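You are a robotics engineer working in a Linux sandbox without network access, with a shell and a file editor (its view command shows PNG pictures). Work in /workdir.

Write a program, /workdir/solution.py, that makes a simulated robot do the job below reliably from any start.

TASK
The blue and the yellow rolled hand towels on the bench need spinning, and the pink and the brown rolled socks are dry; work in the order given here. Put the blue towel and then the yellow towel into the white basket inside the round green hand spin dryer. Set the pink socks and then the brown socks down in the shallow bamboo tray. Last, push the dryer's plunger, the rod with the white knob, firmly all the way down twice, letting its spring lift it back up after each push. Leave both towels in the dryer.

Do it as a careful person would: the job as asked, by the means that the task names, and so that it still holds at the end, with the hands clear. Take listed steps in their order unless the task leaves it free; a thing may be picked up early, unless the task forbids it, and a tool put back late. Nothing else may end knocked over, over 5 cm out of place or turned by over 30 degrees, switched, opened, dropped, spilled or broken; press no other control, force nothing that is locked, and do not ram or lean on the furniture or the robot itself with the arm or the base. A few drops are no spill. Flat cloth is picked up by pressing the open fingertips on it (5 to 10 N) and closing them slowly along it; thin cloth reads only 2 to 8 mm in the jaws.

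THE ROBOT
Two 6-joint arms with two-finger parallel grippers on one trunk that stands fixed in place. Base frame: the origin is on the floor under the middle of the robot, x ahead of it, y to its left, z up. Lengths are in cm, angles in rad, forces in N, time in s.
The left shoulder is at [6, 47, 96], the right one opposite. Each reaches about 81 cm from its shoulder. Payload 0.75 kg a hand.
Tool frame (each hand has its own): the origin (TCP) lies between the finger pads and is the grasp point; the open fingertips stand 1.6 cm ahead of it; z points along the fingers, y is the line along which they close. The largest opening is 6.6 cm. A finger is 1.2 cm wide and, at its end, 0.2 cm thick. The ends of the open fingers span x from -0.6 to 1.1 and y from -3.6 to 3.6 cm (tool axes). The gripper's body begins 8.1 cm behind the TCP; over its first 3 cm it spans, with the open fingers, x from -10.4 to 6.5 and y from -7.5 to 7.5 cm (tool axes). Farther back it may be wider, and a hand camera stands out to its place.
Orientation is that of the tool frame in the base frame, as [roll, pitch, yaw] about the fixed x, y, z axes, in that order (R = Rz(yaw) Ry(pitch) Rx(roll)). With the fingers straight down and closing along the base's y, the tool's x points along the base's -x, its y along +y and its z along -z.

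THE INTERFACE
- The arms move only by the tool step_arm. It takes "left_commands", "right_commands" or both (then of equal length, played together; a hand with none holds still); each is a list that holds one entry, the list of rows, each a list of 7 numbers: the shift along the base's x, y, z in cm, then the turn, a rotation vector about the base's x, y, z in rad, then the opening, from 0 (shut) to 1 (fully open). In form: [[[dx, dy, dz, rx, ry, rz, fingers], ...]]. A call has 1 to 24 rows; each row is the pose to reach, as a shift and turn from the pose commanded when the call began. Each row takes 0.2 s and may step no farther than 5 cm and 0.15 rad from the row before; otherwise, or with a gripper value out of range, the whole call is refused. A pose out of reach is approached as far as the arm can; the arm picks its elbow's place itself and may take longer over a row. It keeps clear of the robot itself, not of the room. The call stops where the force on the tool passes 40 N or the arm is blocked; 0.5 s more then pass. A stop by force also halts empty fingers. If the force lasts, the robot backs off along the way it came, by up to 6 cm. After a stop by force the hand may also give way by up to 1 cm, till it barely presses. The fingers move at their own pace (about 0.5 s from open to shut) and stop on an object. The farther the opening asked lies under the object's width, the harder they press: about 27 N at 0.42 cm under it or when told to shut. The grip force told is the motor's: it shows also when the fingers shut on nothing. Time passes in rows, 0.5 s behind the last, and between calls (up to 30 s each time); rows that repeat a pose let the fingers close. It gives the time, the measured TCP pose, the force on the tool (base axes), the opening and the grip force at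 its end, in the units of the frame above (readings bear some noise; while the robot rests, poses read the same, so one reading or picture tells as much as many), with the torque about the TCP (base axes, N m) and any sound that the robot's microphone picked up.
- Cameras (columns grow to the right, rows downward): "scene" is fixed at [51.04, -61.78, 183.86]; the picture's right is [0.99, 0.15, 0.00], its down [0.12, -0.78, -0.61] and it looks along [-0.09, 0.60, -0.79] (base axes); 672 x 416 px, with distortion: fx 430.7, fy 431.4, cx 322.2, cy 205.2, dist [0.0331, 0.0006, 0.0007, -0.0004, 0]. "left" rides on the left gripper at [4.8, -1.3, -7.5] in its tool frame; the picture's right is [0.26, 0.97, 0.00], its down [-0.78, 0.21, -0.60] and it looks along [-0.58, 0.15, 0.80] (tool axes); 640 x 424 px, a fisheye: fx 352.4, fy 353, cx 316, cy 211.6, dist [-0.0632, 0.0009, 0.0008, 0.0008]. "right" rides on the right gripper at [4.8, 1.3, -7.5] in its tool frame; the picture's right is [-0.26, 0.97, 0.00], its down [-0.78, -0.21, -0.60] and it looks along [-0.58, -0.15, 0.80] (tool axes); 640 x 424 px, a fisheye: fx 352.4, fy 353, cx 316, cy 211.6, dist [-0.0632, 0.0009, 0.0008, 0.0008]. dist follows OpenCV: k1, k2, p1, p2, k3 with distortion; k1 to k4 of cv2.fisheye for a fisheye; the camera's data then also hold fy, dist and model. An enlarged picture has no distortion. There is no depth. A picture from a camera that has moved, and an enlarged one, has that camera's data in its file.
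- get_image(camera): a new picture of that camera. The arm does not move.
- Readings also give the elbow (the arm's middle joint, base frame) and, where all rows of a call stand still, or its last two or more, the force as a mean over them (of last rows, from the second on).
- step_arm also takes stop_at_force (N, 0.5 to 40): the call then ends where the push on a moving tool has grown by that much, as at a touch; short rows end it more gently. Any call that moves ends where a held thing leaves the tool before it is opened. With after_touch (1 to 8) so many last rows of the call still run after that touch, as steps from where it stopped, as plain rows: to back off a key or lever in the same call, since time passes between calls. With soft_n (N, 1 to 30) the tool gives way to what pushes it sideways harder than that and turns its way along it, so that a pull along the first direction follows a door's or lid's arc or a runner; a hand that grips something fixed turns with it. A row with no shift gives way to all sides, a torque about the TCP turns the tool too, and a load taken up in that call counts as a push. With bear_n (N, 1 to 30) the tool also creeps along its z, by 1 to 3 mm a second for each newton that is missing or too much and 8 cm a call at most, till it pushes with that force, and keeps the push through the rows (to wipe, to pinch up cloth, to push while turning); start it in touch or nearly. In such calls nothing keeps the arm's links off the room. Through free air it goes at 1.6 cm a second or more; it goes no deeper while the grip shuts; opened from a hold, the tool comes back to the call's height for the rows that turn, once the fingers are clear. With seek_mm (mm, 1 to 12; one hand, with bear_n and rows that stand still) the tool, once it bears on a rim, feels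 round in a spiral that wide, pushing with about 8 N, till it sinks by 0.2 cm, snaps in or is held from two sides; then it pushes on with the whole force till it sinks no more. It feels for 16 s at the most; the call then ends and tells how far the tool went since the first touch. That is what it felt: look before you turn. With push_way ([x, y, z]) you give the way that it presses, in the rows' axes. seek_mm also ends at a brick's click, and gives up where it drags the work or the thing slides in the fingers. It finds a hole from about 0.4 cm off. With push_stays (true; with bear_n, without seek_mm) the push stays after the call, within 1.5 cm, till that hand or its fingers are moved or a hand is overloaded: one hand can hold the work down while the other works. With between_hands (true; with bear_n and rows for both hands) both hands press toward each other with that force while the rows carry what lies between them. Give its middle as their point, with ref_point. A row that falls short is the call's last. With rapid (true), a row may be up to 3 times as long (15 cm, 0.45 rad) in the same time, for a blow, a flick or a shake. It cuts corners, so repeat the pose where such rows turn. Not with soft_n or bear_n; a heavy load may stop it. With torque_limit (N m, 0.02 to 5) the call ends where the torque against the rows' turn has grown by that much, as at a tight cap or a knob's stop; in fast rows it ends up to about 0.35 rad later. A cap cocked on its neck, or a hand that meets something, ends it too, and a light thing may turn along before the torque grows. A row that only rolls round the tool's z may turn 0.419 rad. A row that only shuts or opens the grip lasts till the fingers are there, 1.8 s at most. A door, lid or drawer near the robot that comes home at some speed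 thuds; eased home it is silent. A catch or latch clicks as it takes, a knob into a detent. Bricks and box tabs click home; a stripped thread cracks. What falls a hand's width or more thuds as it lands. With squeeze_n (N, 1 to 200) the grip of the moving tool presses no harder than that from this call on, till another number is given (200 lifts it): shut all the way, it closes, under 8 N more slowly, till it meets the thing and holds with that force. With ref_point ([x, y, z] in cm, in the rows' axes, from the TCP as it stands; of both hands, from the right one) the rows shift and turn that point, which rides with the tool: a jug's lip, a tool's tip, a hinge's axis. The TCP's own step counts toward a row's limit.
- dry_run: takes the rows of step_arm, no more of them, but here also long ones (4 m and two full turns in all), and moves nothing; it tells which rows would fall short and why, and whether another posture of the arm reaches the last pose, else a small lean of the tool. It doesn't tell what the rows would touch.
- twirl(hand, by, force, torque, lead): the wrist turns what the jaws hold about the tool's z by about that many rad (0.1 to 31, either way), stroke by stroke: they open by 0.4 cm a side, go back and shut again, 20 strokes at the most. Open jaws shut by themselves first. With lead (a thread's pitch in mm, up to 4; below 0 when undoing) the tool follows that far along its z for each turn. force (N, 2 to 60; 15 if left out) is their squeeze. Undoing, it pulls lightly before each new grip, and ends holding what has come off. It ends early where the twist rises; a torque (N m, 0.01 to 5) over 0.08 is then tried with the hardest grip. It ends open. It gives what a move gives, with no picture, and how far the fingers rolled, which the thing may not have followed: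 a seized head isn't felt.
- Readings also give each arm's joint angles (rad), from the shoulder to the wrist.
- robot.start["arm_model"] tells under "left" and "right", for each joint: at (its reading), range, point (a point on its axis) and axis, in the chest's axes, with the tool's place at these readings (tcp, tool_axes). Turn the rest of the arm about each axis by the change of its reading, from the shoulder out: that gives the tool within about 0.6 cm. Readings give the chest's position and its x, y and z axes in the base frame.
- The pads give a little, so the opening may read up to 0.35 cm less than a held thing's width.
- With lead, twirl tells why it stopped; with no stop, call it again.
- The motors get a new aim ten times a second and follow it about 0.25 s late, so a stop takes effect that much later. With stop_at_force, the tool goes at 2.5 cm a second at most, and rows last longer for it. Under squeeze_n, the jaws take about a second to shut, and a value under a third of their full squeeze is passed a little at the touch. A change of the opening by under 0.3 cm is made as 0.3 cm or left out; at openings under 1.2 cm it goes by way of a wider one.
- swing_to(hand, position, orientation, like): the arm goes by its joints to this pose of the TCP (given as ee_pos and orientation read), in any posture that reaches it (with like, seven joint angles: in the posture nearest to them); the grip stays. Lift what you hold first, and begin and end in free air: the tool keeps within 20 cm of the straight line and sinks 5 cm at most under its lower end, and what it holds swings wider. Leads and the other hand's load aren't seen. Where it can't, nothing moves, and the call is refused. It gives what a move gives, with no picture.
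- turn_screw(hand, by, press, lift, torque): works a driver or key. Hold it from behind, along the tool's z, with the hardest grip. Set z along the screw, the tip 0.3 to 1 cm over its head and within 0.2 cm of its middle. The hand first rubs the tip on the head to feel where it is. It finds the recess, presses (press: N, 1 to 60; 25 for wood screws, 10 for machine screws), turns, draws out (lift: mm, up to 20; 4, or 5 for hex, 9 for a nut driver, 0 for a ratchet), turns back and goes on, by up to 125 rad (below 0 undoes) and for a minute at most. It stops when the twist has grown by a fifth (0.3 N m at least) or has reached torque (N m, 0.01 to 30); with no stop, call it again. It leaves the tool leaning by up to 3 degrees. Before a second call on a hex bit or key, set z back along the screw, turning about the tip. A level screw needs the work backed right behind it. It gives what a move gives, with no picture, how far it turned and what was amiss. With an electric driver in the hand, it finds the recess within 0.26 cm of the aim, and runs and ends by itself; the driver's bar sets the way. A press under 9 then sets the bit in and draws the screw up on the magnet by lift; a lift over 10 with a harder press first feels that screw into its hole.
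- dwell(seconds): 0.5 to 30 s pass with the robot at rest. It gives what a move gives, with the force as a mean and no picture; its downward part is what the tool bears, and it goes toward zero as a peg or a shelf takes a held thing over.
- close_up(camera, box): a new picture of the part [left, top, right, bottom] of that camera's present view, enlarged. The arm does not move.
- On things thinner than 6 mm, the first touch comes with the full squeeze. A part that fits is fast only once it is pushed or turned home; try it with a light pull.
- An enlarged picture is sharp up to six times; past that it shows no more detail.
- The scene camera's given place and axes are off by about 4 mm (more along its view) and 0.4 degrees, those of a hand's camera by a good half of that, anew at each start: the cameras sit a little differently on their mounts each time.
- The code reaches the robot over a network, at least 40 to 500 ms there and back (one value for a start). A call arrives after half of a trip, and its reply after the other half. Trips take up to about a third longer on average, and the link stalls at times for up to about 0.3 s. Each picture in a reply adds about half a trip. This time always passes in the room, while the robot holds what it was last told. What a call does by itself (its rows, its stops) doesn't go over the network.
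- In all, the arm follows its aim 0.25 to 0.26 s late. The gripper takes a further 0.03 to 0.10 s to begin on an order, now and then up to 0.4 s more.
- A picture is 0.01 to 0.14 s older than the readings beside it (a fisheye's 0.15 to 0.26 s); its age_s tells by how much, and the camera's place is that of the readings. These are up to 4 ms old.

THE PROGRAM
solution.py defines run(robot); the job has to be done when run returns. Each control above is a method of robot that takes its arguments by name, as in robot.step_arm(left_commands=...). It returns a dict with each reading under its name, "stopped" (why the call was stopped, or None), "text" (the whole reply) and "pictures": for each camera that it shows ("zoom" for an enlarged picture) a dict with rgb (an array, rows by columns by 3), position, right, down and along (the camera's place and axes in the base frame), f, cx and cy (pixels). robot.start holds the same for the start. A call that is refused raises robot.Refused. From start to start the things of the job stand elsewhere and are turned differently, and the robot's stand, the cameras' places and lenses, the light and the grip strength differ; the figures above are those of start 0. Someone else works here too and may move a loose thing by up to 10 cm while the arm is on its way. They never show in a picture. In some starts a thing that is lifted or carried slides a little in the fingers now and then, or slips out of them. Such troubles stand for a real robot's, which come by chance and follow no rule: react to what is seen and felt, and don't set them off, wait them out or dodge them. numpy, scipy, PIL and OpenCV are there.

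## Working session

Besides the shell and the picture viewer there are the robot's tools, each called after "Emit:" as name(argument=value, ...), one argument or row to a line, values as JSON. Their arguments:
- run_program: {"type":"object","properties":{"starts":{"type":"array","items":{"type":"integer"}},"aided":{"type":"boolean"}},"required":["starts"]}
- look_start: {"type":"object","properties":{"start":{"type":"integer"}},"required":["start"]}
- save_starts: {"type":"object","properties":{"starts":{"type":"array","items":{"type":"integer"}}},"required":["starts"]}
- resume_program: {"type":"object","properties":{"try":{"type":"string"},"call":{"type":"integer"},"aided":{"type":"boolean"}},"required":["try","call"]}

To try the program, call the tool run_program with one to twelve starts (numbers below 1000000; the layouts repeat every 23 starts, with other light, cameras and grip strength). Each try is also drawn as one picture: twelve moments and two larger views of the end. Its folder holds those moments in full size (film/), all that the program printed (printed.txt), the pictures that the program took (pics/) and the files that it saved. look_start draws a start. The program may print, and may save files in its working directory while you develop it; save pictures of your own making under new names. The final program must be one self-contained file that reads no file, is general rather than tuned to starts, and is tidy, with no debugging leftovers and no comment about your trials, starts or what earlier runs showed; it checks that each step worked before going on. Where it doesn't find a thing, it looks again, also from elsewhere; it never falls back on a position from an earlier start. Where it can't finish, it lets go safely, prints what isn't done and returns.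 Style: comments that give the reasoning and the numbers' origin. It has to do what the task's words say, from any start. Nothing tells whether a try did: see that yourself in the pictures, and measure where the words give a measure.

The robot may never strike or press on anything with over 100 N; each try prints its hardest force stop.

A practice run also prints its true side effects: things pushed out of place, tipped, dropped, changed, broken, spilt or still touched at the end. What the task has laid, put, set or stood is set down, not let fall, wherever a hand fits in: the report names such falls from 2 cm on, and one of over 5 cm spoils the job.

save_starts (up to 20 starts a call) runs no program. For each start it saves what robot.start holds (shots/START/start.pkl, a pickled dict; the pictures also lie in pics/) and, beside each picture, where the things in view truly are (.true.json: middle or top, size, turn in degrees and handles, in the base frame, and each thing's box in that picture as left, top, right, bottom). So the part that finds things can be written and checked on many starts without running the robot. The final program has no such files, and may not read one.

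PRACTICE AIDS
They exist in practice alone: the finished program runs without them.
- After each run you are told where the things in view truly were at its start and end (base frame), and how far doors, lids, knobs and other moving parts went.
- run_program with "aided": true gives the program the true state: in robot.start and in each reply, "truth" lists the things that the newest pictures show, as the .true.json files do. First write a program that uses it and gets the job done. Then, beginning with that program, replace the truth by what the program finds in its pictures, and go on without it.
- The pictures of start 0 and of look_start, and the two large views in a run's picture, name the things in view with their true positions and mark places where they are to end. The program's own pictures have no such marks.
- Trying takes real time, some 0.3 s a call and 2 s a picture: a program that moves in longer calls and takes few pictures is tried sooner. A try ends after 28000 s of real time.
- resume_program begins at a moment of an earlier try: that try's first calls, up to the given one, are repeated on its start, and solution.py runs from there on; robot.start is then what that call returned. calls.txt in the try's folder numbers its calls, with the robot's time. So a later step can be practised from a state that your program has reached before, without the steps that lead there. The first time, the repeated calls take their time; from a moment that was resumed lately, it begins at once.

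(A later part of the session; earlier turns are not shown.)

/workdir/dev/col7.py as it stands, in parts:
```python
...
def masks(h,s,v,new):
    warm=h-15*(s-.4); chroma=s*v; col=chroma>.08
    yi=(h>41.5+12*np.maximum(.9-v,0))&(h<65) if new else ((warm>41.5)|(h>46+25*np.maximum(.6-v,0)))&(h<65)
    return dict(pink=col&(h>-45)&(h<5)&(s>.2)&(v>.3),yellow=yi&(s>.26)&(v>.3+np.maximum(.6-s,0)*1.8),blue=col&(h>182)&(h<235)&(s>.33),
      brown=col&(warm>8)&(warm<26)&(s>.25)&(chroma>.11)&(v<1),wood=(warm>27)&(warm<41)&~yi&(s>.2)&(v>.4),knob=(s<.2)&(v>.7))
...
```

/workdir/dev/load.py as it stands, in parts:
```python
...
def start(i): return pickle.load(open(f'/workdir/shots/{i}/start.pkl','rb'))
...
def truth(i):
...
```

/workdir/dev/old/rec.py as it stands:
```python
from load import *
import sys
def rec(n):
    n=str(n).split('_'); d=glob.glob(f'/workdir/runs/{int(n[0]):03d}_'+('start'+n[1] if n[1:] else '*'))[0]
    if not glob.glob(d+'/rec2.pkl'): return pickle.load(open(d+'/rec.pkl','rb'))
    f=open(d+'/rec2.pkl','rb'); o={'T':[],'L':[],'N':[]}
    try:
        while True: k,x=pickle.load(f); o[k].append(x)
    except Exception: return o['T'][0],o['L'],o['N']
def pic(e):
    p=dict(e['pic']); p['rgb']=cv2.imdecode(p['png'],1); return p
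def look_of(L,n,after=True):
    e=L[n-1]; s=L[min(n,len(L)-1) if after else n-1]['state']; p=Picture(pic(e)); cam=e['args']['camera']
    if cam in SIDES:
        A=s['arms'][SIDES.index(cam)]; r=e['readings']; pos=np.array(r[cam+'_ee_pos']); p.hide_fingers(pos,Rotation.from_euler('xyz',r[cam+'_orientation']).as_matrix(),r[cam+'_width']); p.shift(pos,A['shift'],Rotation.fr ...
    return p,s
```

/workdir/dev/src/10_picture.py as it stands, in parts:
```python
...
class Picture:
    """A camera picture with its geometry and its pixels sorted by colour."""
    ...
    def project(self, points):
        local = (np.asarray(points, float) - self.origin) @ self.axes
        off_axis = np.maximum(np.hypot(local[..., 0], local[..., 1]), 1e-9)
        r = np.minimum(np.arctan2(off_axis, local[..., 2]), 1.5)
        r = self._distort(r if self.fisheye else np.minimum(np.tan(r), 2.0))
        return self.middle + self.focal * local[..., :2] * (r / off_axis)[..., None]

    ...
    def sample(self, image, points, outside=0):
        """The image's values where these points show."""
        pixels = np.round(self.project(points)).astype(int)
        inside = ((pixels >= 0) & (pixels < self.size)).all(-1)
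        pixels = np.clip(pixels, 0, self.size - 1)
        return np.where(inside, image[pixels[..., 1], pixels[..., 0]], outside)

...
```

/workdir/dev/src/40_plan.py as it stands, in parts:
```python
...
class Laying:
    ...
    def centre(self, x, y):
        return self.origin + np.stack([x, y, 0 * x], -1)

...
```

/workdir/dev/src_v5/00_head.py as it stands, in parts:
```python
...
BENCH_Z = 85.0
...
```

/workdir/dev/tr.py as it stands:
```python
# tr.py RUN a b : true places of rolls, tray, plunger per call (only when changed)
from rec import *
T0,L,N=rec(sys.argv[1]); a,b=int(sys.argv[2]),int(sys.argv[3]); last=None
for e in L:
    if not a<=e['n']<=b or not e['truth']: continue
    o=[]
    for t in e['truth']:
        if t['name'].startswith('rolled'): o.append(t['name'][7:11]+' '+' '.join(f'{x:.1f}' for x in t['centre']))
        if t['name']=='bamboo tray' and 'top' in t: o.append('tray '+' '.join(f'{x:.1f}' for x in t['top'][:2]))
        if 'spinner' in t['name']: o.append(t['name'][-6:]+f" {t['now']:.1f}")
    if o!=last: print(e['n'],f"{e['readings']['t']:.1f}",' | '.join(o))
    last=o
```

```bash
cd /workdir/dev; python3 r.py 18_85 0 200 v | cut -c1-190 | head -220
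```

```text
1 0s survey/pictures/scene_picture tub(54.7 -15.2)
2 0s survey/pictures/scene_picture unsure=bl,ye,br,pi tray(65.80 30.00 1.57)
3 0s survey/glance/scene_picture bl(43.4 12.0) pi(50.5 28.8) br(45.9 39.0) unsure=ye
4 0s locate/glance/scene_picture
      plan_release c119.5 -5.46 5.44 2.04 -0.10 -0.93 0.12 pos 49.2 -9.8 92.8
      plan_release c1.7 -1.79 2.55 -2.39 -0.30 -0.22 0.30 pos 52.9 -12.7 92.8
      plan_grasp c0.0 -0.00 -0.00 -0.01 0.20 -0.01 pos 43.4 12.0 87.3
      plan_grasp c0.0 0.00 -0.00 0.02 0.20 -0.00 pos 43.4 12.1 87.3
      plan_grasp c1.1 -0.03 0.17 0.29 0.32 -0.66 pos 43.3 11.8 87.4
      plan_grasp c1.2 -0.10 -0.24 -0.29 0.28 0.64 pos 43.3 11.8 87.4
      plan_release c2.1 -1.41 2.89 -2.38 -0.30 -0.25 0.31 pos 53.1 -12.6 92.9
      plan_release c12.4 -3.21 1.49 -2.57 -0.24 -0.01 0.22 pos 51.8 -13.6 92.9
      plan_view c1.6  pos 44.2 -23.7 120.8
5 11s travel/travel_to/travel rx9 at 44.7 -23.8 120.7 w6.6 F -17 -7 -14
6 11s inspect/look/hand_picture r shift -2.0 -2.0 0.0 twist 8.0 -1.5 -0.3
      plan_release c120.4 -5.50 5.46 2.00 -0.19 -0.92 -0.00 pos 49.2 -9.7 92.8
      plan_release c3.5 -0.87 3.16 -2.52 -0.28 -0.38 0.31 pos 53.9 -12.1 92.8
      plan_grasp c0.0 0.00 -0.00 0.01 0.20 -0.00 pos 43.4 12.0 87.3
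      plan_grasp c0.0 -0.00 0.00 0.02 0.20 0.00 pos 43.4 12.1 87.3
      plan_grasp c2.9 -0.16 0.31 0.37 0.49 -0.89 pos 43.3 11.7 87.6
      plan_grasp c2.6 -0.13 -0.34 -1.01 0.35 0.83 pos 43.4 11.0 87.5
      plan_release c31.2 -2.61 2.25 -2.57 -0.35 -0.30 0.29 pos 53.0 -12.5 92.9
      plan_release c3.9 3.10 -1.57 -2.53 0.31 -0.44 -0.34 pos 57.4 -16.8 93.1
7 21s travel/travel_to/travel rx18 at 39.7 4.5 93.4 w6.6 F 2 4 6
8 21s look_again/look/hand_picture r shift -1.7 -3.1 0.0 twist 9.0 -4.9 -2.4 bl(43.3 9.7)
      plan_grasp c3.4 -0.18 0.36 0.28 0.51 -0.85 pos 43.4 9.4 87.7
9 24s deliver/pick/move_to rx3 at 41.1 6.0 90.8 w6.6 F -13 -20 -0
10 24s look_again/look/hand_picture r shift -1.7 -3.1 0.0 twist 9.3 -4.0 -2.5 bl(49.7 3.4)
11 26s _run_code/recover/set_fingers lx1 at 30.0 47.0 115.8 w6.6 F -0 1 -0
12 26s _run_code/recover/set_fingers rx1 at 41.1 6.1 90.8 w6.6 F -12 -18 -1
13 27s _run_code/recover/move_to rx1 at 41.1 6.1 90.8 w6.6 F -11 -16 0
14 27s locate/glance/scene_picture ye(58.4 11.1)
      plan_release c120.1 -5.50 5.50 1.97 0.11 -0.96 -0.06 pos 49.2 -9.7 92.8
      plan_release c4.7 2.65 -1.74 -2.57 0.27 -0.45 -0.26 pos 57.3 -16.9 92.8
      plan_grasp c0.2 0.00 0.04 -0.33 0.20 0.36 pos 49.7 3.7 87.3
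      plan_grasp c0.5 0.00 -0.03 0.39 0.20 -0.56 pos 49.7 3.8 87.3
      plan_grasp c11.1 -0.34 0.69 -2.86 1.00 -0.66 pos 49.6 6.2 88.5
      plan_grasp c30.6 -0.33 -0.80 4.67 0.99 0.66 pos 49.4 8.1 88.5
      plan_view c1.0  pos 46.5 22.3 109.7
15 38s travel/go_home/travel rx20 at 28.2 -50.2 115.6 w6.6 F -10 2 -13
16 40s travel/travel_to/travel lx10 at 46.7 22.6 109.5 w6.6 F -18 7 -9
17 40s inspect/look/hand_picture l shift -0.9 0.4 0.0 twist -2.5 -2.9 0.0 bl(50.1 4.9) pi(50.3 28.5) br(46.0 39.1) ye(61.5 11.1) unsure=
      plan_release c120.9 -5.49 5.50 1.97 0.05 -0.95 -0.19 pos 49.2 -9.7 92.8
      plan_release c4.8 2.45 -2.01 -2.62 0.27 -0.43 -0.24 pos 57.1 -17.1 92.8
      plan_grasp c0.3 0.00 0.12 -0.21 0.20 0.36 pos 50.0 5.1 87.3
      plan_grasp c0.3 -0.00 -0.02 0.33 0.21 -0.46 pos 50.0 5.3 87.3
      plan_grasp c12.0 -0.43 0.70 -2.06 1.00 -0.71 pos 49.9 7.0 88.5
      plan_grasp c31.9 -0.44 -0.77 4.64 0.98 0.79 pos 49.4 9.5 88.5
18 47s travel/travel_to/travel lx12 at 48.7 8.0 95.4 w6.6 F -12 10 -0
19 47s look_again/look/hand_picture l shift -1.1 0.2 0.0 twist -2.7 -2.4 -1.2 bl(50.3 5.2) ye(61.4 11.1)
      plan_grasp c0.3 0.00 0.11 -0.19 0.20 0.36 pos 50.3 5.4 87.3
20 49s deliver/pick/move_to lx3 at 49.7 7.0 91.4 w6.6 F -18 16 -1
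21 49s look_again/look/hand_picture l shift -1.1 0.1 0.0 twist -2.7 -2.4 -1.1 bl(50.4 5.4)
      plan_grasp c0.3 0.00 0.11 -0.18 0.20 0.35 pos 50.3 5.6 87.3
22 51s close_on/settle_at/move_to lx4 at 50.2 5.3 87.3 w6.6 F -18 16 -1
23 53s pick/close_on/set_fingers lx1 at 50.2 5.1 87.4 w1.4 F 5 -4 4
24 55s pick/close_on/move_to lx6 at 48.8 8.9 94.7 w1.3 F 20 -16 0
      plan_release c114.9 -5.50 5.36 -1.05 0.60 1.00 -0.44 pos 49.0 -9.7 92.8
      plan_relay c11.7 -11.94 -2.00 -3.14 0.30 -0.10 0.85 0.54 -1.54 0.85 pos 50.9 5.5 87.6
25 61s travel/travel_to/travel lx13 at 50.6 5.8 95.8 w1.3 F -20 17 -6
26 61s put_down/glance/scene_picture
27 61s put_down/look/hand_picture l shift -1.0 -0.2 0.0 twist -3.3 -2.6 -1.0
      plan_relay c11.1 -12.00 -2.13 -3.12 0.31 -0.10 0.85 0.52 -2.03 0.85 pos 50.9 5.3 87.6
28 65s lay_down/travel_to/travel lx3 at 50.8 6.5 91.5 w1.3 F -23 20 -4
29 66s lay_down/settle_at/move_to lx4 at 50.9 5.6 88.0 w1.3 F 6 -3 7
30 67s put_down/lay_down/set_fingers lx1 at 50.7 5.4 87.6 w5.2 F -4 4 3
31 69s put_down/lay_down/move_to lx5 at 50.9 6.7 90.9 w5.2 F -0 -1 -8
32 69s locate/glance/scene_picture
      plan_release c119.6 -5.50 5.44 1.99 0.03 -0.97 0.00 pos 49.2 -9.7 92.8
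      plan_release c4.6 -0.65 3.22 -2.56 -0.32 -0.43 0.29 pos 54.1 -12.0 92.8
      plan_grasp c0.6 -0.06 0.13 0.59 0.30 -0.48 pos 50.1 5.3 87.4
      plan_grasp c0.5 -0.04 -0.17 -0.49 0.27 0.43 pos 50.2 5.3 87.4
      plan_grasp c3.7 0.09 -0.31 2.10 0.44 -1.05 pos 48.6 5.2 87.6
      plan_grasp c4.2 0.00 0.52 -2.46 0.48 0.85 pos 48.2 5.5 87.8
      plan_release c14.6 2.99 -1.93 -2.78 0.23 -0.51 -0.34 pos 55.7 -17.8 93.0
      plan_release c36.6 0.43 -3.43 -2.63 0.31 -0.42 -0.32 pos 57.2 -17.3 93.1
33 79s travel/go_home/travel lx16 at 28.8 46.8 115.9 w5.2 F 11 -2 8
34 85s travel/travel_to/travel rx18 at 40.2 2.7 92.3 w6.6 F -9 -18 1
35 85s look_again/look/hand_picture r shift -2.2 -2.5 0.0 twist 11.3 -0.1 -1.6 bl(55.3 3.2)
36 87s _run_code/recover/set_fingers lx1 at 28.7 46.9 115.9 w5.2 F 7 -0 5
37 88s _run_code/recover/set_fingers rx1 at 39.8 3.4 92.4 w6.6 F -5 -13 2
38 88s _run_code/recover/move_to rx1 at 39.8 3.4 92.3 w6.6 F -5 -12 3
39 88s locate/glance/scene_picture bl(52.0 4.8)
      plan_release c120.1 -5.50 5.49 1.99 -0.00 -0.95 -0.06 pos 49.2 -9.7 92.8
      plan_release c4.0 -0.48 3.17 -2.60 -0.27 -0.40 0.29 pos 54.2 -12.1 92.8
      plan_grasp c1.0 -0.08 0.15 0.80 0.30 -0.61 pos 51.2 4.9 87.4
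      plan_grasp c0.8 -0.06 -0.21 -0.65 0.30 0.53 pos 51.4 4.9 87.4
      plan_grasp c4.4 0.05 -0.36 2.67 0.48 -1.07 pos 49.4 4.9 87.6
      plan_grasp c5.0 -0.02 0.51 -3.21 0.53 0.85 pos 48.8 5.2 87.9
      plan_release c18.7 0.85 3.42 -2.73 -0.36 -0.42 0.21 pos 53.2 -13.0 93.0
      plan_release c35.9 0.17 -3.52 -2.61 0.27 -0.42 -0.27 pos 57.6 -17.0 93.1
40 99s travel/go_home/travel rx18 at 27.6 -49.3 115.7 w6.6 F 6 0 -0
41 102s travel/travel_to/travel lx13 at 45.6 31.0 106.8 w6.6 F -14 6 -6
42 105s travel/travel_to/travel lx12 at 46.7 7.1 95.2 w6.6 F -12 14 -2
43 105s look_again/look/hand_picture l shift -1.0 -0.3 0.0 twist -4.2 -1.8 -1.6
      plan_grasp c0.8 -0.07 -0.20 -0.65 0.30 0.52 pos 51.4 4.9 87.4
44 107s deliver/pick/move_to lx4 at 49.4 5.7 91.5 w6.6 F -14 15 -1
45 107s look_again/look/hand_picture l shift -1.2 -0.5 0.0 twist -4.5 -1.7 -2.4 bl(52.0 4.9)
      plan_grasp c0.8 -0.06 -0.20 -0.66 0.29 0.51 pos 51.3 5.0 87.4
46 109s close_on/settle_at/move_to lx4 at 51.3 5.2 87.2 w6.6 F -15 14 1
47 111s pick/close_on/set_fingers lx1 at 51.5 5.1 87.3 w1.6 F -16 16 0
48 113s pick/close_on/move_to lx6 at 46.7 7.0 94.6 w1.5 F 16 -16 -1
      plan_release c104.4 -5.50 5.50 -1.20 0.18 0.82 0.52 pos 48.9 -9.1 92.9
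      plan_relay c11.0 -11.98 -3.41 0.30 -0.56 0.58 0.33 0.30 2.94 -0.97 pos 50.0 4.0 87.6
49 117s travel/travel_to/travel lx5 at 50.1 3.9 96.2 w1.5 F -12 15 -2
50 117s put_down/glance/scene_picture
51 117s put_down/look/hand_picture l shift -1.4 -0.8 0.0 twist -3.1 -2.5 -2.6
      plan_relay c9.7 -12.00 -3.18 0.24 -0.48 0.62 0.39 0.16 3.00 -0.95 pos 50.0 4.2 87.7
52 121s lay_down/travel_to/travel lx5 at 49.3 6.1 91.2 w1.4 F 1 -3 5
53 123s lay_down/settle_at/move_to lx4 at 50.3 4.2 87.7 w1.4 F -11 13 4
54 125s put_down/lay_down/set_fingers lx1 at 50.1 4.2 87.7 w5.2 F -4 6 -0
55 126s put_down/lay_down/move_to lx4 at 49.8 6.2 90.8 w5.2 F 13 -15 -5
56 126s locate/glance/scene_picture
      plan_release c122.2 -5.42 5.50 -1.13 0.25 0.84 0.43 pos 49.2 -9.7 92.8
      plan_release c4.0 2.67 -1.80 -2.53 0.30 -0.41 -0.29 pos 57.3 -16.9 92.8
      plan_grasp c1.8 -0.13 -0.29 -0.89 0.37 0.67 pos 49.8 4.0 87.5
      plan_grasp c2.1 -0.15 0.23 0.98 0.42 -0.76 pos 49.7 4.1 87.5
      plan_grasp c5.2 -0.21 0.32 -3.71 0.31 0.83 pos 47.1 3.4 87.4
      plan_grasp c4.0 -0.14 -0.16 3.05 0.27 -1.00 pos 47.7 3.5 87.4
      plan_release c18.8 0.62 3.42 -2.65 -0.36 -0.37 0.24 pos 52.7 -13.3 92.8
      plan_release c35.8 -0.05 -3.61 -2.65 0.27 -0.43 -0.27 pos 57.9 -17.0 92.9
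57 138s travel/go_home/travel lx22 at 28.6 46.2 115.4 w5.2 F 10 -0 7
58 144s travel/travel_to/travel rx17 at 39.4 1.5 92.7 w6.6 F -7 -19 2
59 144s look_again/look/hand_picture r shift -2.5 -1.6 0.0 twist 7.9 5.9 0.6 bl(51.6 4.1)
      plan_grasp c6.2 -0.22 -0.01 3.43 0.27 -0.98 pos 48.4 3.0 87.4
60 146s deliver/pick/move_to rx4 at 44.0 2.6 90.4 w6.6 F -9 -24 3
61 146s look_again/look/hand_picture r shift -2.6 -0.7 0.0 twist 8.3 7.3 1.8 bl(51.9 4.3)
      plan_grasp c5.4 -0.22 0.03 3.50 0.27 -0.98 pos 48.5 3.2 87.4
62 148s pick/close_on/move_to rx1 at 43.8 2.9 90.6 w6.6 F -8 -22 2
63 150s close_on/settle_at/move_to rx6 at 48.0 3.5 87.8 w6.6 F -16 -24 6
64 150s close_on/settle_at/move_to rx1 at 48.4 3.6 87.7 w6.6 F -17 -21 8
65 151s close_on/settle_at/move_to rx1 at 48.5 3.5 87.7 w6.6 F -8 -4 10
66 153s pick/close_on/set_fingers rx1 at 48.6 3.4 87.6 w1.9 F -4 0 7
67 155s pick/close_on/move_to rx6 at 40.7 2.1 91.6 w1.7 F 10 23 -6
      plan_release c20.0 2.99 -1.98 3.50 0.17 -0.26 -0.36 pos 54.4 -18.4 92.9
68 161s travel/travel_to/travel rx12 at 53.6 -18.9 109.5 w1.7 F 0 1 -8
69 161s put_down/glance/scene_picture
70 161s put_down/look/hand_picture r shift -1.7 -1.0 0.0 twist 9.2 0.9 -0.6
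      plan_release c20.0 2.99 -1.90 3.50 0.16 -0.26 -0.35 pos 54.4 -18.3 92.9
71 166s lay_down/travel_to/travel rx9 at 54.2 -18.0 96.8 w1.7 F -16 -13 -3
72 168s lay_down/settle_at/move_to rx4 at 54.7 -18.1 93.5 w1.7 F 19 17 6
73 169s lay_down/settle_at/move_to rx3 at 54.4 -18.5 92.7 w1.5 F 6 5 8
74 170s put_down/lay_down/set_fingers rx1 at 54.4 -18.6 92.5 w5.2 F -17 -14 -1
75 171s put_down/lay_down/move_to rx4 at 54.0 -17.1 96.1 w5.2 F -18 -14 -8
76 175s put_down/travel_to/travel rx8 at 53.3 -19.5 110.0 w5.2 F 22 16 11
      plan_view c1.4  pos 48.7 -19.0 113.0
77 179s travel/travel_to/travel rx17 at 48.9 -19.1 113.1 w6.6 F 16 9 5
78 179s inspect/look/hand_picture r shift -2.1 -1.4 0.0 twist 11.4 -3.3 0.8 bl(55.4 -15.6) unsure=
79 179s locate/glance/scene_picture
80 179s locate/glance/scene_picture
      plan_release c120.6 -5.42 5.46 2.65 0.15 -0.92 0.27 pos 49.3 -9.7 92.8
      plan_release c11.8 -1.68 4.92 3.50 -0.38 -0.32 -0.54 pos 53.0 -10.3 92.8
      plan_grasp c0.8 -0.02 -0.18 -0.39 0.20 0.61 pos 61.0 11.1 87.3
      plan_grasp c0.8 -0.02 0.11 0.33 0.23 -0.66 pos 61.0 11.1 87.3
      plan_grasp c233.9 0.11 0.80 -4.75 1.00 0.95 pos 56.6 10.8 88.5
      plan_grasp c224.2 0.39 -0.48 4.75 0.67 -1.28 pos 56.6 11.0 88.0
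81 187s travel/go_home/travel rx13 at 27.9 -48.2 115.9 w6.6 F 10 2 9
82 191s travel/travel_to/travel lx16 at 55.0 11.7 94.9 w6.6 F -13 12 0
83 191s look_again/look/hand_picture l shift -1.1 -0.0 0.0 twist -3.4 0.3 -1.6 pi(50.4 28.0) ye(61.3 11.0)
      plan_grasp c0.7 -0.02 0.11 0.28 0.23 -0.64 pos 61.0 11.0 87.3
84 194s deliver/pick/move_to lx4 at 58.3 11.5 91.4 w6.6 F -17 14 -1
85 194s look_again/look/hand_picture l shift -1.2 -0.2 0.0 twist -4.0 0.0 -1.9 ye(60.4 10.9)
      plan_grasp c0.6 -0.02 0.10 0.26 0.23 -0.61 pos 60.1 10.9 87.3
86 195s pick/close_on/move_to lx1 at 57.4 11.0 91.0 w6.6 F -10 9 0
87 196s close_on/settle_at/move_to lx4 at 60.1 11.1 87.5 w6.6 F -20 15 1
88 199s pick/close_on/set_fingers lx1 at 60.3 11.0 87.7 w1.5 F -16 13 1
89 200s pick/close_on/move_to lx6 at 54.4 11.8 94.6 w1.3 F 17 -15 -1
      plan_release c99.0 -5.50 5.50 2.75 0.51 -0.97 0.18 pos 49.0 -9.5 92.8
      plan_relay c5.3 -12.00 1.17 -2.77 0.22 -0.51 -0.59 -0.17 2.77 -0.99 pos 50.4 8.5 87.6
90 204s travel/travel_to/travel lx4 at 50.6 8.7 96.4 w1.3 F -15 18 -4
91 204s put_down/glance/scene_picture
92 204s put_down/look/hand_picture l shift -1.2 -0.4 0.0 twist -3.0 -0.8 -1.9 pi(50.4 28.2)
      plan_relay c5.2 -12.00 0.38 -2.83 0.21 -0.57 -0.59 -0.19 2.78 -1.00 pos 50.4 7.8 87.6
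93 207s lay_down/travel_to/travel lx3 at 50.1 8.4 91.7 w1.3 F 4 -1 6
94 208s lay_down/settle_at/move_to lx4 at 50.3 7.7 87.7 w1.3 F 0 -0 7
95 209s put_down/lay_down/set_fingers lx1 at 50.3 7.7 87.5 w5.2 F 3 -3 6
96 211s put_down/lay_down/move_to lx5 at 50.2 8.7 91.3 w5.2 F 0 -0 -8
97 211s locate/glance/scene_picture
      plan_release c122.4 -5.50 5.50 -0.39 -0.37 0.99 0.29 pos 49.2 -9.6 92.8
      plan_release c11.8 -1.61 4.89 3.50 -0.38 -0.32 -0.30 pos 53.1 -10.4 92.8
      plan_grasp c0.3 -0.02 0.10 0.13 0.27 -0.34 pos 50.6 7.8 87.4
      plan_grasp c0.2 -0.02 -0.13 -0.11 0.22 0.31 pos 50.6 7.8 87.3
      plan_grasp c3.5 -0.03 -0.27 2.41 0.37 -1.03 pos 48.4 7.0 87.5
      plan_grasp c4.6 -0.10 0.46 -3.01 0.48 0.84 pos 47.8 7.1 87.8
      plan_release c29.2 -0.94 4.98 3.50 -0.45 -0.23 -0.49 pos 51.6 -11.2 92.9
      plan_release c44.7 -2.70 3.50 0.37 0.25 0.15 0.14 pos 49.2 -12.9 93.1
98 217s travel/travel_to/travel lx3 at 47.6 7.9 95.4 w6.6 F -16 18 -5
99 217s look_again/look/hand_picture l shift -1.1 -0.0 0.0 twist -4.2 0.7 -0.7 ye(50.9 7.8)
      plan_grasp c0.3 -0.02 0.11 0.15 0.27 -0.35 pos 50.7 7.8 87.4
100 220s deliver/pick/move_to lx4 at 49.1 7.5 91.8 w6.6 F 1 -2 5
101 220s look_again/look/hand_picture l shift -1.3 -0.3 0.0 twist -4.7 0.8 -1.4 ye(50.9 7.5)
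      plan_grasp c0.4 -0.03 0.13 0.12 0.27 -0.33 pos 50.8 7.5 87.4
102 222s close_on/settle_at/move_to lx4 at 50.9 7.6 87.2 w6.6 F -15 13 2
103 224s pick/close_on/set_fingers lx1 at 51.1 7.4 87.1 w1.5 F 6 -7 4
104 225s pick/close_on/move_to lx6 at 47.5 8.0 94.6 w1.4 F 1 1 -8
      plan_release c106.0 -5.41 5.49 2.66 0.03 -0.93 0.19 pos 49.2 -9.6 92.9
      plan_relay c5.8 -11.85 -0.11 3.33 0.07 -0.48 0.74 0.44 -2.63 0.84 pos 50.7 7.3 87.7
105 231s travel/travel_to/travel lx2 at 50.7 7.4 96.8 w1.4 F -11 14 -2
106 231s put_down/glance/scene_picture
107 231s put_down/look/hand_picture l shift -1.1 -0.3 0.0 twist -3.6 -0.1 -2.1 pi(50.2 27.9)
      plan_relay c5.5 -12.00 -0.03 3.34 0.11 -0.40 0.73 0.44 -2.85 0.84 pos 50.6 7.4 87.7
108 236s lay_down/travel_to/travel lx5 at 50.2 7.8 91.6 w1.4 F 2 -2 5
109 237s lay_down/settle_at/move_to lx4 at 50.6 7.3 87.7 w1.4 F 3 -3 6
110 238s put_down/lay_down/set_fingers lx1 at 50.7 7.4 87.3 w5.2 F 6 -5 5
111 240s put_down/lay_down/move_to lx5 at 50.4 7.7 91.5 w5.2 F -1 0 -7
112 240s locate/glance/scene_picture
      plan_release c121.4 -5.45 5.44 2.66 0.31 -0.83 0.05 pos 49.3 -9.7 92.8
      plan_release c11.8 -1.58 4.91 3.49 -0.38 -0.31 -0.51 pos 53.1 -10.3 92.8
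      plan_grasp c0.2 -0.02 0.10 0.22 0.26 -0.33 pos 50.5 7.4 87.4
      plan_grasp c0.2 -0.01 -0.12 -0.09 0.21 0.30 pos 50.6 7.4 87.3
      plan_grasp c3.4 0.05 -0.30 2.04 0.38 -1.05 pos 48.7 7.0 87.5
      plan_grasp c4.3 -0.02 0.51 -2.73 0.59 0.85 pos 48.0 7.1 87.9
      plan_release c27.8 -0.97 4.99 3.50 -0.43 -0.27 -0.32 pos 51.9 -11.1 92.9
      plan_release c42.4 -2.34 5.12 -2.75 -0.44 -0.43 -0.13 pos 55.0 -9.3 93.1
113 249s travel/go_home/travel lx15 at 28.8 46.7 115.6 w5.2 F 1 0 -8
114 254s travel/travel_to/travel rx18 at 40.6 3.4 92.3 w6.6 F -8 -18 2
115 254s look_again/look/hand_picture r shift -2.5 -1.6 0.0 twist 5.7 6.7 1.0 ye(51.1 7.2)
      plan_grasp c5.4 -0.09 -0.03 2.17 0.38 -0.99 pos 49.1 6.3 87.5
116 256s deliver/pick/move_to rx4 at 44.6 4.6 90.5 w6.6 F -10 -20 3
117 256s look_again/look/hand_picture r shift -2.9 -1.0 0.0 twist 7.0 8.1 0.9 ye(51.8 7.3)
```

```bash
cd /workdir/dev; python3 tr.py 18_85 0 100 | cut -c1-200 | head -60; ls /workdir/runs | tail -20; cat tail.py; cat rec.py
```

```text
1 0.0 hand 44.2 11.7 87.1 | hand 62.5 11.0 87.1 | sock 51.5 28.7 87.7 | tray 67.0 30.0 | sock 47.0 39.5 87.7 | lunger -0.0
5 10.8 hand 44.2 11.7 87.1 | hand 62.5 11.0 87.1 | sock 51.5 28.7 87.7 | tray 67.0 30.0 | sock 47.0 39.5 87.7 | lunger -0.0 | basket -0.0
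7 21.3 hand 44.3 11.6 87.1 | hand 62.5 11.0 87.1 | sock 51.5 28.7 87.7 | tray 67.0 30.0 | sock 47.0 39.5 87.7 | lunger -0.0 | basket -0.0
8 21.3 hand 44.5 11.4 87.1 | hand 62.5 11.0 87.1 | sock 51.5 28.7 87.7 | tray 67.0 30.0 | sock 47.0 39.5 87.7 | lunger -0.0 | basket -0.0
9 24.0 hand 51.1 5.1 87.1 | hand 62.5 11.0 87.1 | sock 51.5 28.7 87.7 | tray 67.0 30.0 | sock 47.0 39.5 87.7 | lunger -0.0 | basket -0.0
15 37.6 hand 51.1 5.1 87.1 | hand 62.5 11.0 87.1 | sock 51.5 28.7 87.7 | tray 67.0 30.0 | sock 47.0 39.5 87.7 | lunger -0.0
16 40.2 hand 51.1 5.1 87.1 | hand 62.5 11.0 87.1 | sock 51.5 28.7 87.7 | tray 67.0 30.0 | sock 47.0 39.5 87.7 | lunger -0.0 | basket -0.0
23 53.4 hand 51.3 5.0 87.3 | hand 62.5 11.0 87.1 | sock 51.5 28.7 87.7 | tray 67.0 30.0 | sock 47.0 39.5 87.7 | lunger -0.0 | basket -0.0
24 55.2 hand 49.8 8.7 94.6 | hand 62.5 11.0 87.1 | sock 51.5 28.7 87.7 | tray 67.0 30.0 | sock 47.0 39.5 87.7 | lunger -0.0 | basket -0.0
25 60.9 hand 52.2 5.2 96.2 | hand 62.5 11.0 87.1 | sock 51.5 28.7 87.7 | tray 67.0 30.0 | sock 47.0 39.5 87.7 | lunger -0.0 | basket -0.0
26 60.9 hand 52.1 5.2 96.2 | hand 62.5 11.0 87.1 | sock 51.5 28.7 87.7 | tray 67.0 30.0 | sock 47.0 39.5 87.7 | lunger -0.0 | basket -0.0
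28 64.9 hand 52.3 6.2 91.5 | hand 62.5 11.0 87.1 | sock 51.5 28.7 87.7 | tray 67.0 30.0 | sock 47.0 39.5 87.7 | lunger -0.0 | basket -0.0
29 66.3 hand 52.4 5.4 88.3 | hand 62.5 11.0 87.1 | sock 51.5 28.7 87.7 | tray 67.0 30.0 | sock 47.0 39.5 87.7 | lunger -0.0 | basket -0.0
30 67.3 hand 52.5 4.9 87.2 | hand 62.5 11.0 87.1 | sock 51.5 28.7 87.7 | tray 67.0 30.0 | sock 47.0 39.5 87.7 | lunger -0.0 | basket -0.0
33 79.2 hand 52.5 4.9 87.2 | hand 62.5 11.0 87.1 | sock 51.5 28.7 87.7 | tray 67.0 30.0 | sock 47.0 39.5 87.7 | lunger -0.0
34 85.3 hand 52.5 4.9 87.2 | hand 62.5 11.0 87.1 | sock 51.5 28.7 87.7 | tray 67.0 30.0 | sock 47.0 39.5 87.7 | lunger -0.0 | basket -0.0
40 99.0 hand 52.5 4.9 87.2 | hand 62.5 11.0 87.1 | sock 51.5 28.7 87.7 | tray 67.0 30.0 | sock 47.0 39.5 87.7 | lunger -0.0
42 105.2 hand 52.5 4.9 87.2 | hand 62.5 11.0 87.1 | sock 51.5 28.7 87.7 | tray 67.0 30.0 | sock 47.0 39.5 87.7 | lunger -0.0 | basket -0.0
47 111.4 hand 52.5 5.1 87.2 | hand 62.5 11.0 87.1 | sock 51.5 28.7 87.7 | tray 67.0 30.0 | sock 47.0 39.5 87.7 | lunger -0.0 | basket -0.0
48 113.2 hand 47.6 6.8 94.5 | hand 62.5 11.0 87.1 | sock 51.5 28.7 87.7 | tray 67.0 30.0 | sock 47.0 39.5 87.7 | lunger -0.0 | basket -0.0
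49 117.2 hand 50.9 3.8 96.1 | hand 62.5 11.0 87.1 | sock 51.5 28.7 87.7 | tray 67.0 30.0 | sock 47.0 39.5 87.7 | lunger -0.0 | basket -0.0
50 117.2 hand 50.9 3.7 96.1 | hand 62.5 11.0 87.1 | sock 51.5 28.7 87.7 | tray 67.0 30.0 | sock 47.0 39.5 87.7 | lunger -0.0 | basket -0.0
52 121.2 hand 50.1 6.3 91.0 | hand 62.5 11.0 87.1 | sock 51.5 28.7 87.7 | tray 67.0 30.0 | sock 47.0 39.5 87.7 | lunger -0.0 | basket -0.0
53 122.6 hand 51.0 4.4 87.5 | hand 62.5 11.0 87.1 | sock 51.5 28.7 87.7 | tray 67.0 30.0 | sock 47.0 39.5 87.7 | lunger -0.0 | basket -0.0
54 124.9 hand 51.2 4.3 87.2 | hand 62.5 11.0 87.1 | sock 51.5 28.7 87.7 | tray 67.0 30.0 | sock 47.0 39.5 87.7 | lunger -0.0 | basket -0.0
57 138.0 hand 51.2 4.3 87.2 | hand 62.5 11.0 87.1 | sock 51.5 28.7 87.7 | tray 67.0 30.0 | sock 47.0 39.5 87.7 | lunger -0.0
58 143.6 hand 51.2 4.3 87.2 | hand 62.5 11.0 87.1 | sock 51.5 28.7 87.7 | tray 67.0 30.0 | sock 47.0 39.5 87.7 | lunger -0.0 | basket -0.0
66 153.1 hand 51.4 4.0 87.2 | hand 62.5 11.0 87.1 | sock 51.5 28.7 87.7 | tray 67.0 30.0 | sock 47.0 39.5 87.7 | lunger -0.0 | basket -0.0
67 154.9 hand 43.4 2.7 91.0 | hand 62.5 11.0 87.1 | sock 51.5 28.7 87.7 | tray 67.0 30.0 | sock 47.0 39.5 87.7 | lunger -0.0 | basket 0.0
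68 160.6 hand 56.5 -17.6 109.5 | hand 62.5 11.0 87.1 | sock 51.5 28.7 87.7 | tray 67.0 30.0 | sock 47.0 39.5 87.7 | lunger -0.0 | basket 0.0
69 160.6 hand 56.5 -17.7 109.5 | hand 62.5 11.0 87.1 | sock 51.5 28.7 87.7 | tray 67.0 30.0 | sock 47.0 39.5 87.7 | lunger -0.0 | basket 0.0
70 160.6 hand 56.5 -17.7 109.6 | hand 62.5 11.0 87.1 | sock 51.5 28.7 87.7 | tray 67.0 30.0 | sock 47.0 39.5 87.7 | lunger -0.0 | basket 0.0
71 166.2 hand 55.9 -16.3 96.3 | hand 62.5 11.0 87.1 | sock 51.5 28.7 87.7 | tray 67.0 30.0 | sock 47.0 39.5 87.7 | lunger -0.0 | basket 0.0
72 167.6 hand 56.5 -15.9 93.8 | hand 62.5 11.0 87.1 | sock 51.5 28.7 87.7 | tray 67.0 30.0 | sock 47.0 39.5 87.7 | lunger -0.0 | basket 29.3
73 168.8 hand 56.2 -16.2 93.2 | hand 62.5 11.0 87.1 | sock 51.5 28.7 87.7 | tray 67.0 30.0 | sock 47.0 39.5 87.7 | lunger -0.0 | basket 26.9
74 169.8 hand 56.3 -16.6 92.1 | hand 62.5 11.0 87.1 | sock 51.5 28.7 87.7 | tray 67.0 30.0 | sock 47.0 39.5 87.7 | lunger -0.0 | basket 25.7
75 171.2 hand 56.1 -16.4 92.1 | hand 62.5 11.0 87.1 | sock 51.5 28.7 87.7 | tray 67.0 30.0 | sock 47.0 39.5 87.7 | lunger -0.0 | basket 25.0
81 187.0 hand 56.1 -16.4 92.1 | hand 62.5 11.0 87.1 | sock 51.5 28.7 87.7 | tray 67.0 30.0 | sock 47.0 39.5 87.7 | lunger -0.0
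82 190.9 hand 56.1 -16.4 92.1 | hand 62.5 11.0 87.1 | sock 51.5 28.7 87.7 | tray 67.0 30.0 | sock 47.0 39.5 87.7 | lunger -0.0 | basket 25.0
88 198.7 hand 56.1 -16.4 92.1 | hand 62.5 10.6 87.2 | sock 51.5 28.7 87.7 | tray 67.0 30.0 | sock 47.0 39.5 87.7 | lunger -0.0 | basket 25.0
89 200.4 hand 56.1 -16.4 92.1 | hand 56.6 11.3 94.0 | sock 51.5 28.7 87.7 | tray 67.0 30.0 | sock 47.0 39.5 87.7 | lunger -0.0 | basket 25.0
90 204.2 hand 56.1 -16.4 92.1 | hand 52.7 8.5 95.5 | sock 51.5 28.7 87.7 | tray 67.0 30.0 | sock 47.0 39.5 87.7 | lunger -0.0 | basket 25.0
91 204.2 hand 56.1 -16.4 92.1 | hand 52.7 8.5 95.4 | sock 51.5 28.7 87.7 | tray 67.0 30.0 | sock 47.0 39.5 87.7 | lunger -0.0 | basket 25.0
92 204.2 hand 56.1 -16.4 92.1 | hand 52.7 8.4 95.4 | sock 51.5 28.7 87.7 | tray 67.0 30.0 | sock 47.0 39.5 87.7 | lunger -0.0 | basket 25.0
93 206.9 hand 56.1 -16.4 92.1 | hand 52.1 8.3 90.8 | sock 51.5 28.7 87.7 | tray 67.0 30.0 | sock 47.0 39.5 87.7 | lunger -0.0 | basket 25.0
94 208.3 hand 56.1 -16.4 92.1 | hand 52.3 7.7 87.1 | sock 51.5 28.7 87.7 | tray 67.0 30.0 | sock 47.0 39.5 87.7 | lunger -0.0 | basket 25.0
95 209.3 hand 56.1 -16.4 92.1 | hand 52.4 7.7 87.2 | sock 51.5 28.7 87.7 | tray 67.0 30.0 | sock 47.0 39.5 87.7 | lunger -0.0 | basket 25.0
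017_start79
017_start80
017_start81
017_start82
017_start83
017_start84
017_start85
017_start86
017_start87
017_start88
018_start73
018_start79
018_start83
018_start85
018_start86
018_start88
018_start90
018_start91
018_start92
018_start93


# ---- DEV RECORDER
import pickle as _pk, time as _tm, traceback as _tb
_LOG=[]; _J=[None]
def _save(kind,x):
    with open('rec2.pkl','ab') as f: _pk.dump((kind,x),f)
_call=Link.call
def _rec(self,control,**a):
    r=_call(self,control,**a); j=_J[0]
    e=dict(control=control,args=a if control!='step_arm' else {k:(len(v[0]) if 'commands' in k else v) for k,v in a.items()},n=len(_LOG)+1,
           stack=[f.name for f in _tb.extract_stack()[:-1] if f.name not in('send','follow','persist','work','run','<module>','_run','call','picture')][-5:],
           readings={k:v for k,v in self.readings.items() if k not in('pictures','text','truth','arm_model')},truth=r.get('truth'),stopped=r['stopped'])
    if 'pictures' in r and r['pictures']:
        k,p=next(iter(r['pictures'].items())); p=dict(p); p['png']=cv2.imencode('.png',p.pop('rgb'))[1]; e['pic']=p
    if j: e['state']=dict(arms=[dict(shift=x.shift,twist=x.twist,aim=x.aim,colour=x.colour,hold=x.hold and tuple(x.hold),pose=x.pose) for x in j.arms],
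        rolls={c:(x.centre,x.axis) for c,x in j.bench.rolls.items()},unsure=set(j.bench.unsure),tub=j.bench.tub and j.bench.tub.centre,tray=j.bench.tray,plunger=j.bench.plunger_bearing)
    _LOG.append(e); _save('L',e); return r
Link.call=_rec
_init=Job.__init__
def _i(self,robot): _init(self,robot); _J[0]=self
Job.__init__=_i
_NOTES=[]
def _note(name,f):
    def g(*a,**k):
        r=f(*a,**k); _NOTES.append((len(_LOG),name,{k:v for k,v in vars(r).items() if k not in('roll','hold')}|({'hold':tuple(r.hold)} if hasattr(r,'hold') else {}))); _save('N',_NOTES[-1]); return r
    return g
plan_rake,plan_grasp,plan_release,plan_relay,plan_push,plan_view=[_note(f.__name__,f) for f in (plan_rake,plan_grasp,plan_release,plan_relay,plan_push,plan_view)]
_print=print
def print(*a): _print(f'[{len(_LOG)}]',*[str(x)[:170] for x in a],flush=True)
_run=run
def run(robot):
    _save('T',robot.start.get('truth')); _run(robot)
from load import *
import sys
def rec(n):
    n=str(n).split('_'); d=glob.glob(f'/workdir/runs/{int(n[0]):03d}_'+('start'+n[1] if n[1:] else '*'))[0]
    if not glob.glob(d+'/rec2.pkl'): return pickle.load(open(d+'/rec.pkl','rb'))
    f=open(d+'/rec2.pkl','rb'); o={'T':[],'L':[],'N':[]}
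    try:
        while True: k,x=pickle.load(f); o[k].append(x)
    except Exception: return o['T'][0],o['L'],o['N']
def pic(e):
    p=dict(e['pic']); p['rgb']=cv2.imdecode(p['png'],1); return p
def look_of(L,n,after=True):
    e=L[n-1]; s=L[min(n,len(L)-1) if after else n-1]['state']; p=Picture(pic(e)); cam=e['args']['camera']
    if cam in SIDES:
        A=s['arms'][SIDES.index(cam)]; r=e['readings']; pos=np.array(r[cam+'_ee_pos']); p.hide_fingers(pos,Rotation.from_euler('xyz',r[cam+'_orientation']).as_matrix(),r[cam+'_width']); p.shift(pos,A['shift'],Rotation.from_matrix(A['twist']).as_rotvec())
    return p,s
def dpic(d):
    p=Picture(pic(d)); cam=d['cam']
    if cam in SIDES:
        A=d['state']['arms'][SIDES.index(cam)]; r=d['readings']; pos=np.array(r[cam+'_ee_pos']); p.hide_fingers(pos,Rotation.from_euler('xyz',r[cam+'_orientation']).as_matrix(),r[cam+'_width']); p.shift(pos,A['shift'],Rotation.from_matrix(A['twist']).as_rotvec())
    return p
```

```bash
cd /workdir/dev; cat load.py; cat > t42.py <<'E'
from load import *
import sys
ims=[]
for i in map(int,sys.argv[1:]):
    s=start(i); p=Picture(s['pictures']['scene'],[]); T=truth(i)
    xs=np.arange(20,80,.25); ys=np.arange(-45,55,.25)
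    P=np.stack(np.meshgrid(xs,ys,BENCH_Z,indexing='ij'),-1)[:,:,0]
    px=p.project(P).astype(np.float32)
    im=cv2.remap(p.rgb,px,None,cv2.INTER_LINEAR); w=p.sample(p.masks['wood'],P)
    im2=im.copy(); im2[w>0]=(0.5*im2[w>0]+[127,0,0]).astype(np.uint8)
    im=np.ascontiguousarray(im2[::-1,::-1]); cv2.putText(im,f'{i} tub {T["tub"].centre[0]:.0f}',(5,15),0,.5,(255,255,255),1); ims.append(im)
while len(ims)%4: ims.append(0*ims[0])
cv2.imwrite('a.png',np.vstack([np.hstack(ims[k:k+4]) for k in range(0,len(ims),4)])[...,::-1])
E
python3 t42.py 0 1 2 3 5 10 16 17 20 23 39 30
```

```text
import glob,pickle,json,numpy as np,cv2
src=''.join(open(f).read() for f in sorted(glob.glob('/workdir/dev/src/*.py')))
exec(compile(src,'src','exec'))
Picture.__init__.__defaults__=(None,)
_cm=colour_masks
colour_masks=lambda rgb,tones=None:_cm(rgb,[] if tones is None else tones)
np.set_printoptions(precision=2,suppress=True,linewidth=200)
COL=dict(green=(0,255,0),blue=(255,80,0),pink=(255,0,255),yellow=(0,255,255),brown=(0,0,255),white=(255,255,255),black=(0,0,0),wood=(120,150,170))
def maskimg(p):
    o=np.full(p.rgb.shape,70,np.uint8)
    for k in ['wood','white','black','green','blue','pink','yellow','brown']: o[p.masks[k]]=COL[k]
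    return o
def mont(ims,cols,w=None):
    if w: ims=[cv2.resize(i,(w,int(w*.64)),interpolation=cv2.INTER_AREA) for i in ims]
    ims=list(ims)
    while len(ims)%cols: ims.append(np.zeros_like(ims[0]))
    return np.vstack([np.hstack(ims[i:i+cols]) for i in range(0,len(ims),cols)])
def start(i): return pickle.load(open(f'/workdir/shots/{i}/start.pkl','rb'))
_T=None
def truth(i):
    T=[]
    for j in (i%23,i%23+23):
        for c in ('scene','left','right'):
            try: t=json.load(open(f'/workdir/shots/{j}/pics/000_{c}.true.json'))['things']
            except: continue
            if sum(x['name'].startswith('rolled') for x in t)==4 and not T: T=t
    tw=[t for t in T if t['name']=='rolled hand towel']; so=[t for t in T if t['name']=='rolled sock pair']
    o={k:lying_roll(k,t['centre'],np.radians(t['yaw']+90)) for k,t in zip(['blue','yellow','pink','brown'],tw+so)}
    d=[t for t in T if t['name']=='hand spin dryer'][0]; k=np.array([t for t in T if t['name']=='spinner plunger'][0]['centre'])
    o['tub']=standing_tub(np.array(d['centre'])-1.3*heading(np.radians(d['yaw']))); o['knob']=raised_knob(k)
    o['tray']=np.array([t for t in T if t['name']=='bamboo tray'][0]['top'])
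    return o
```

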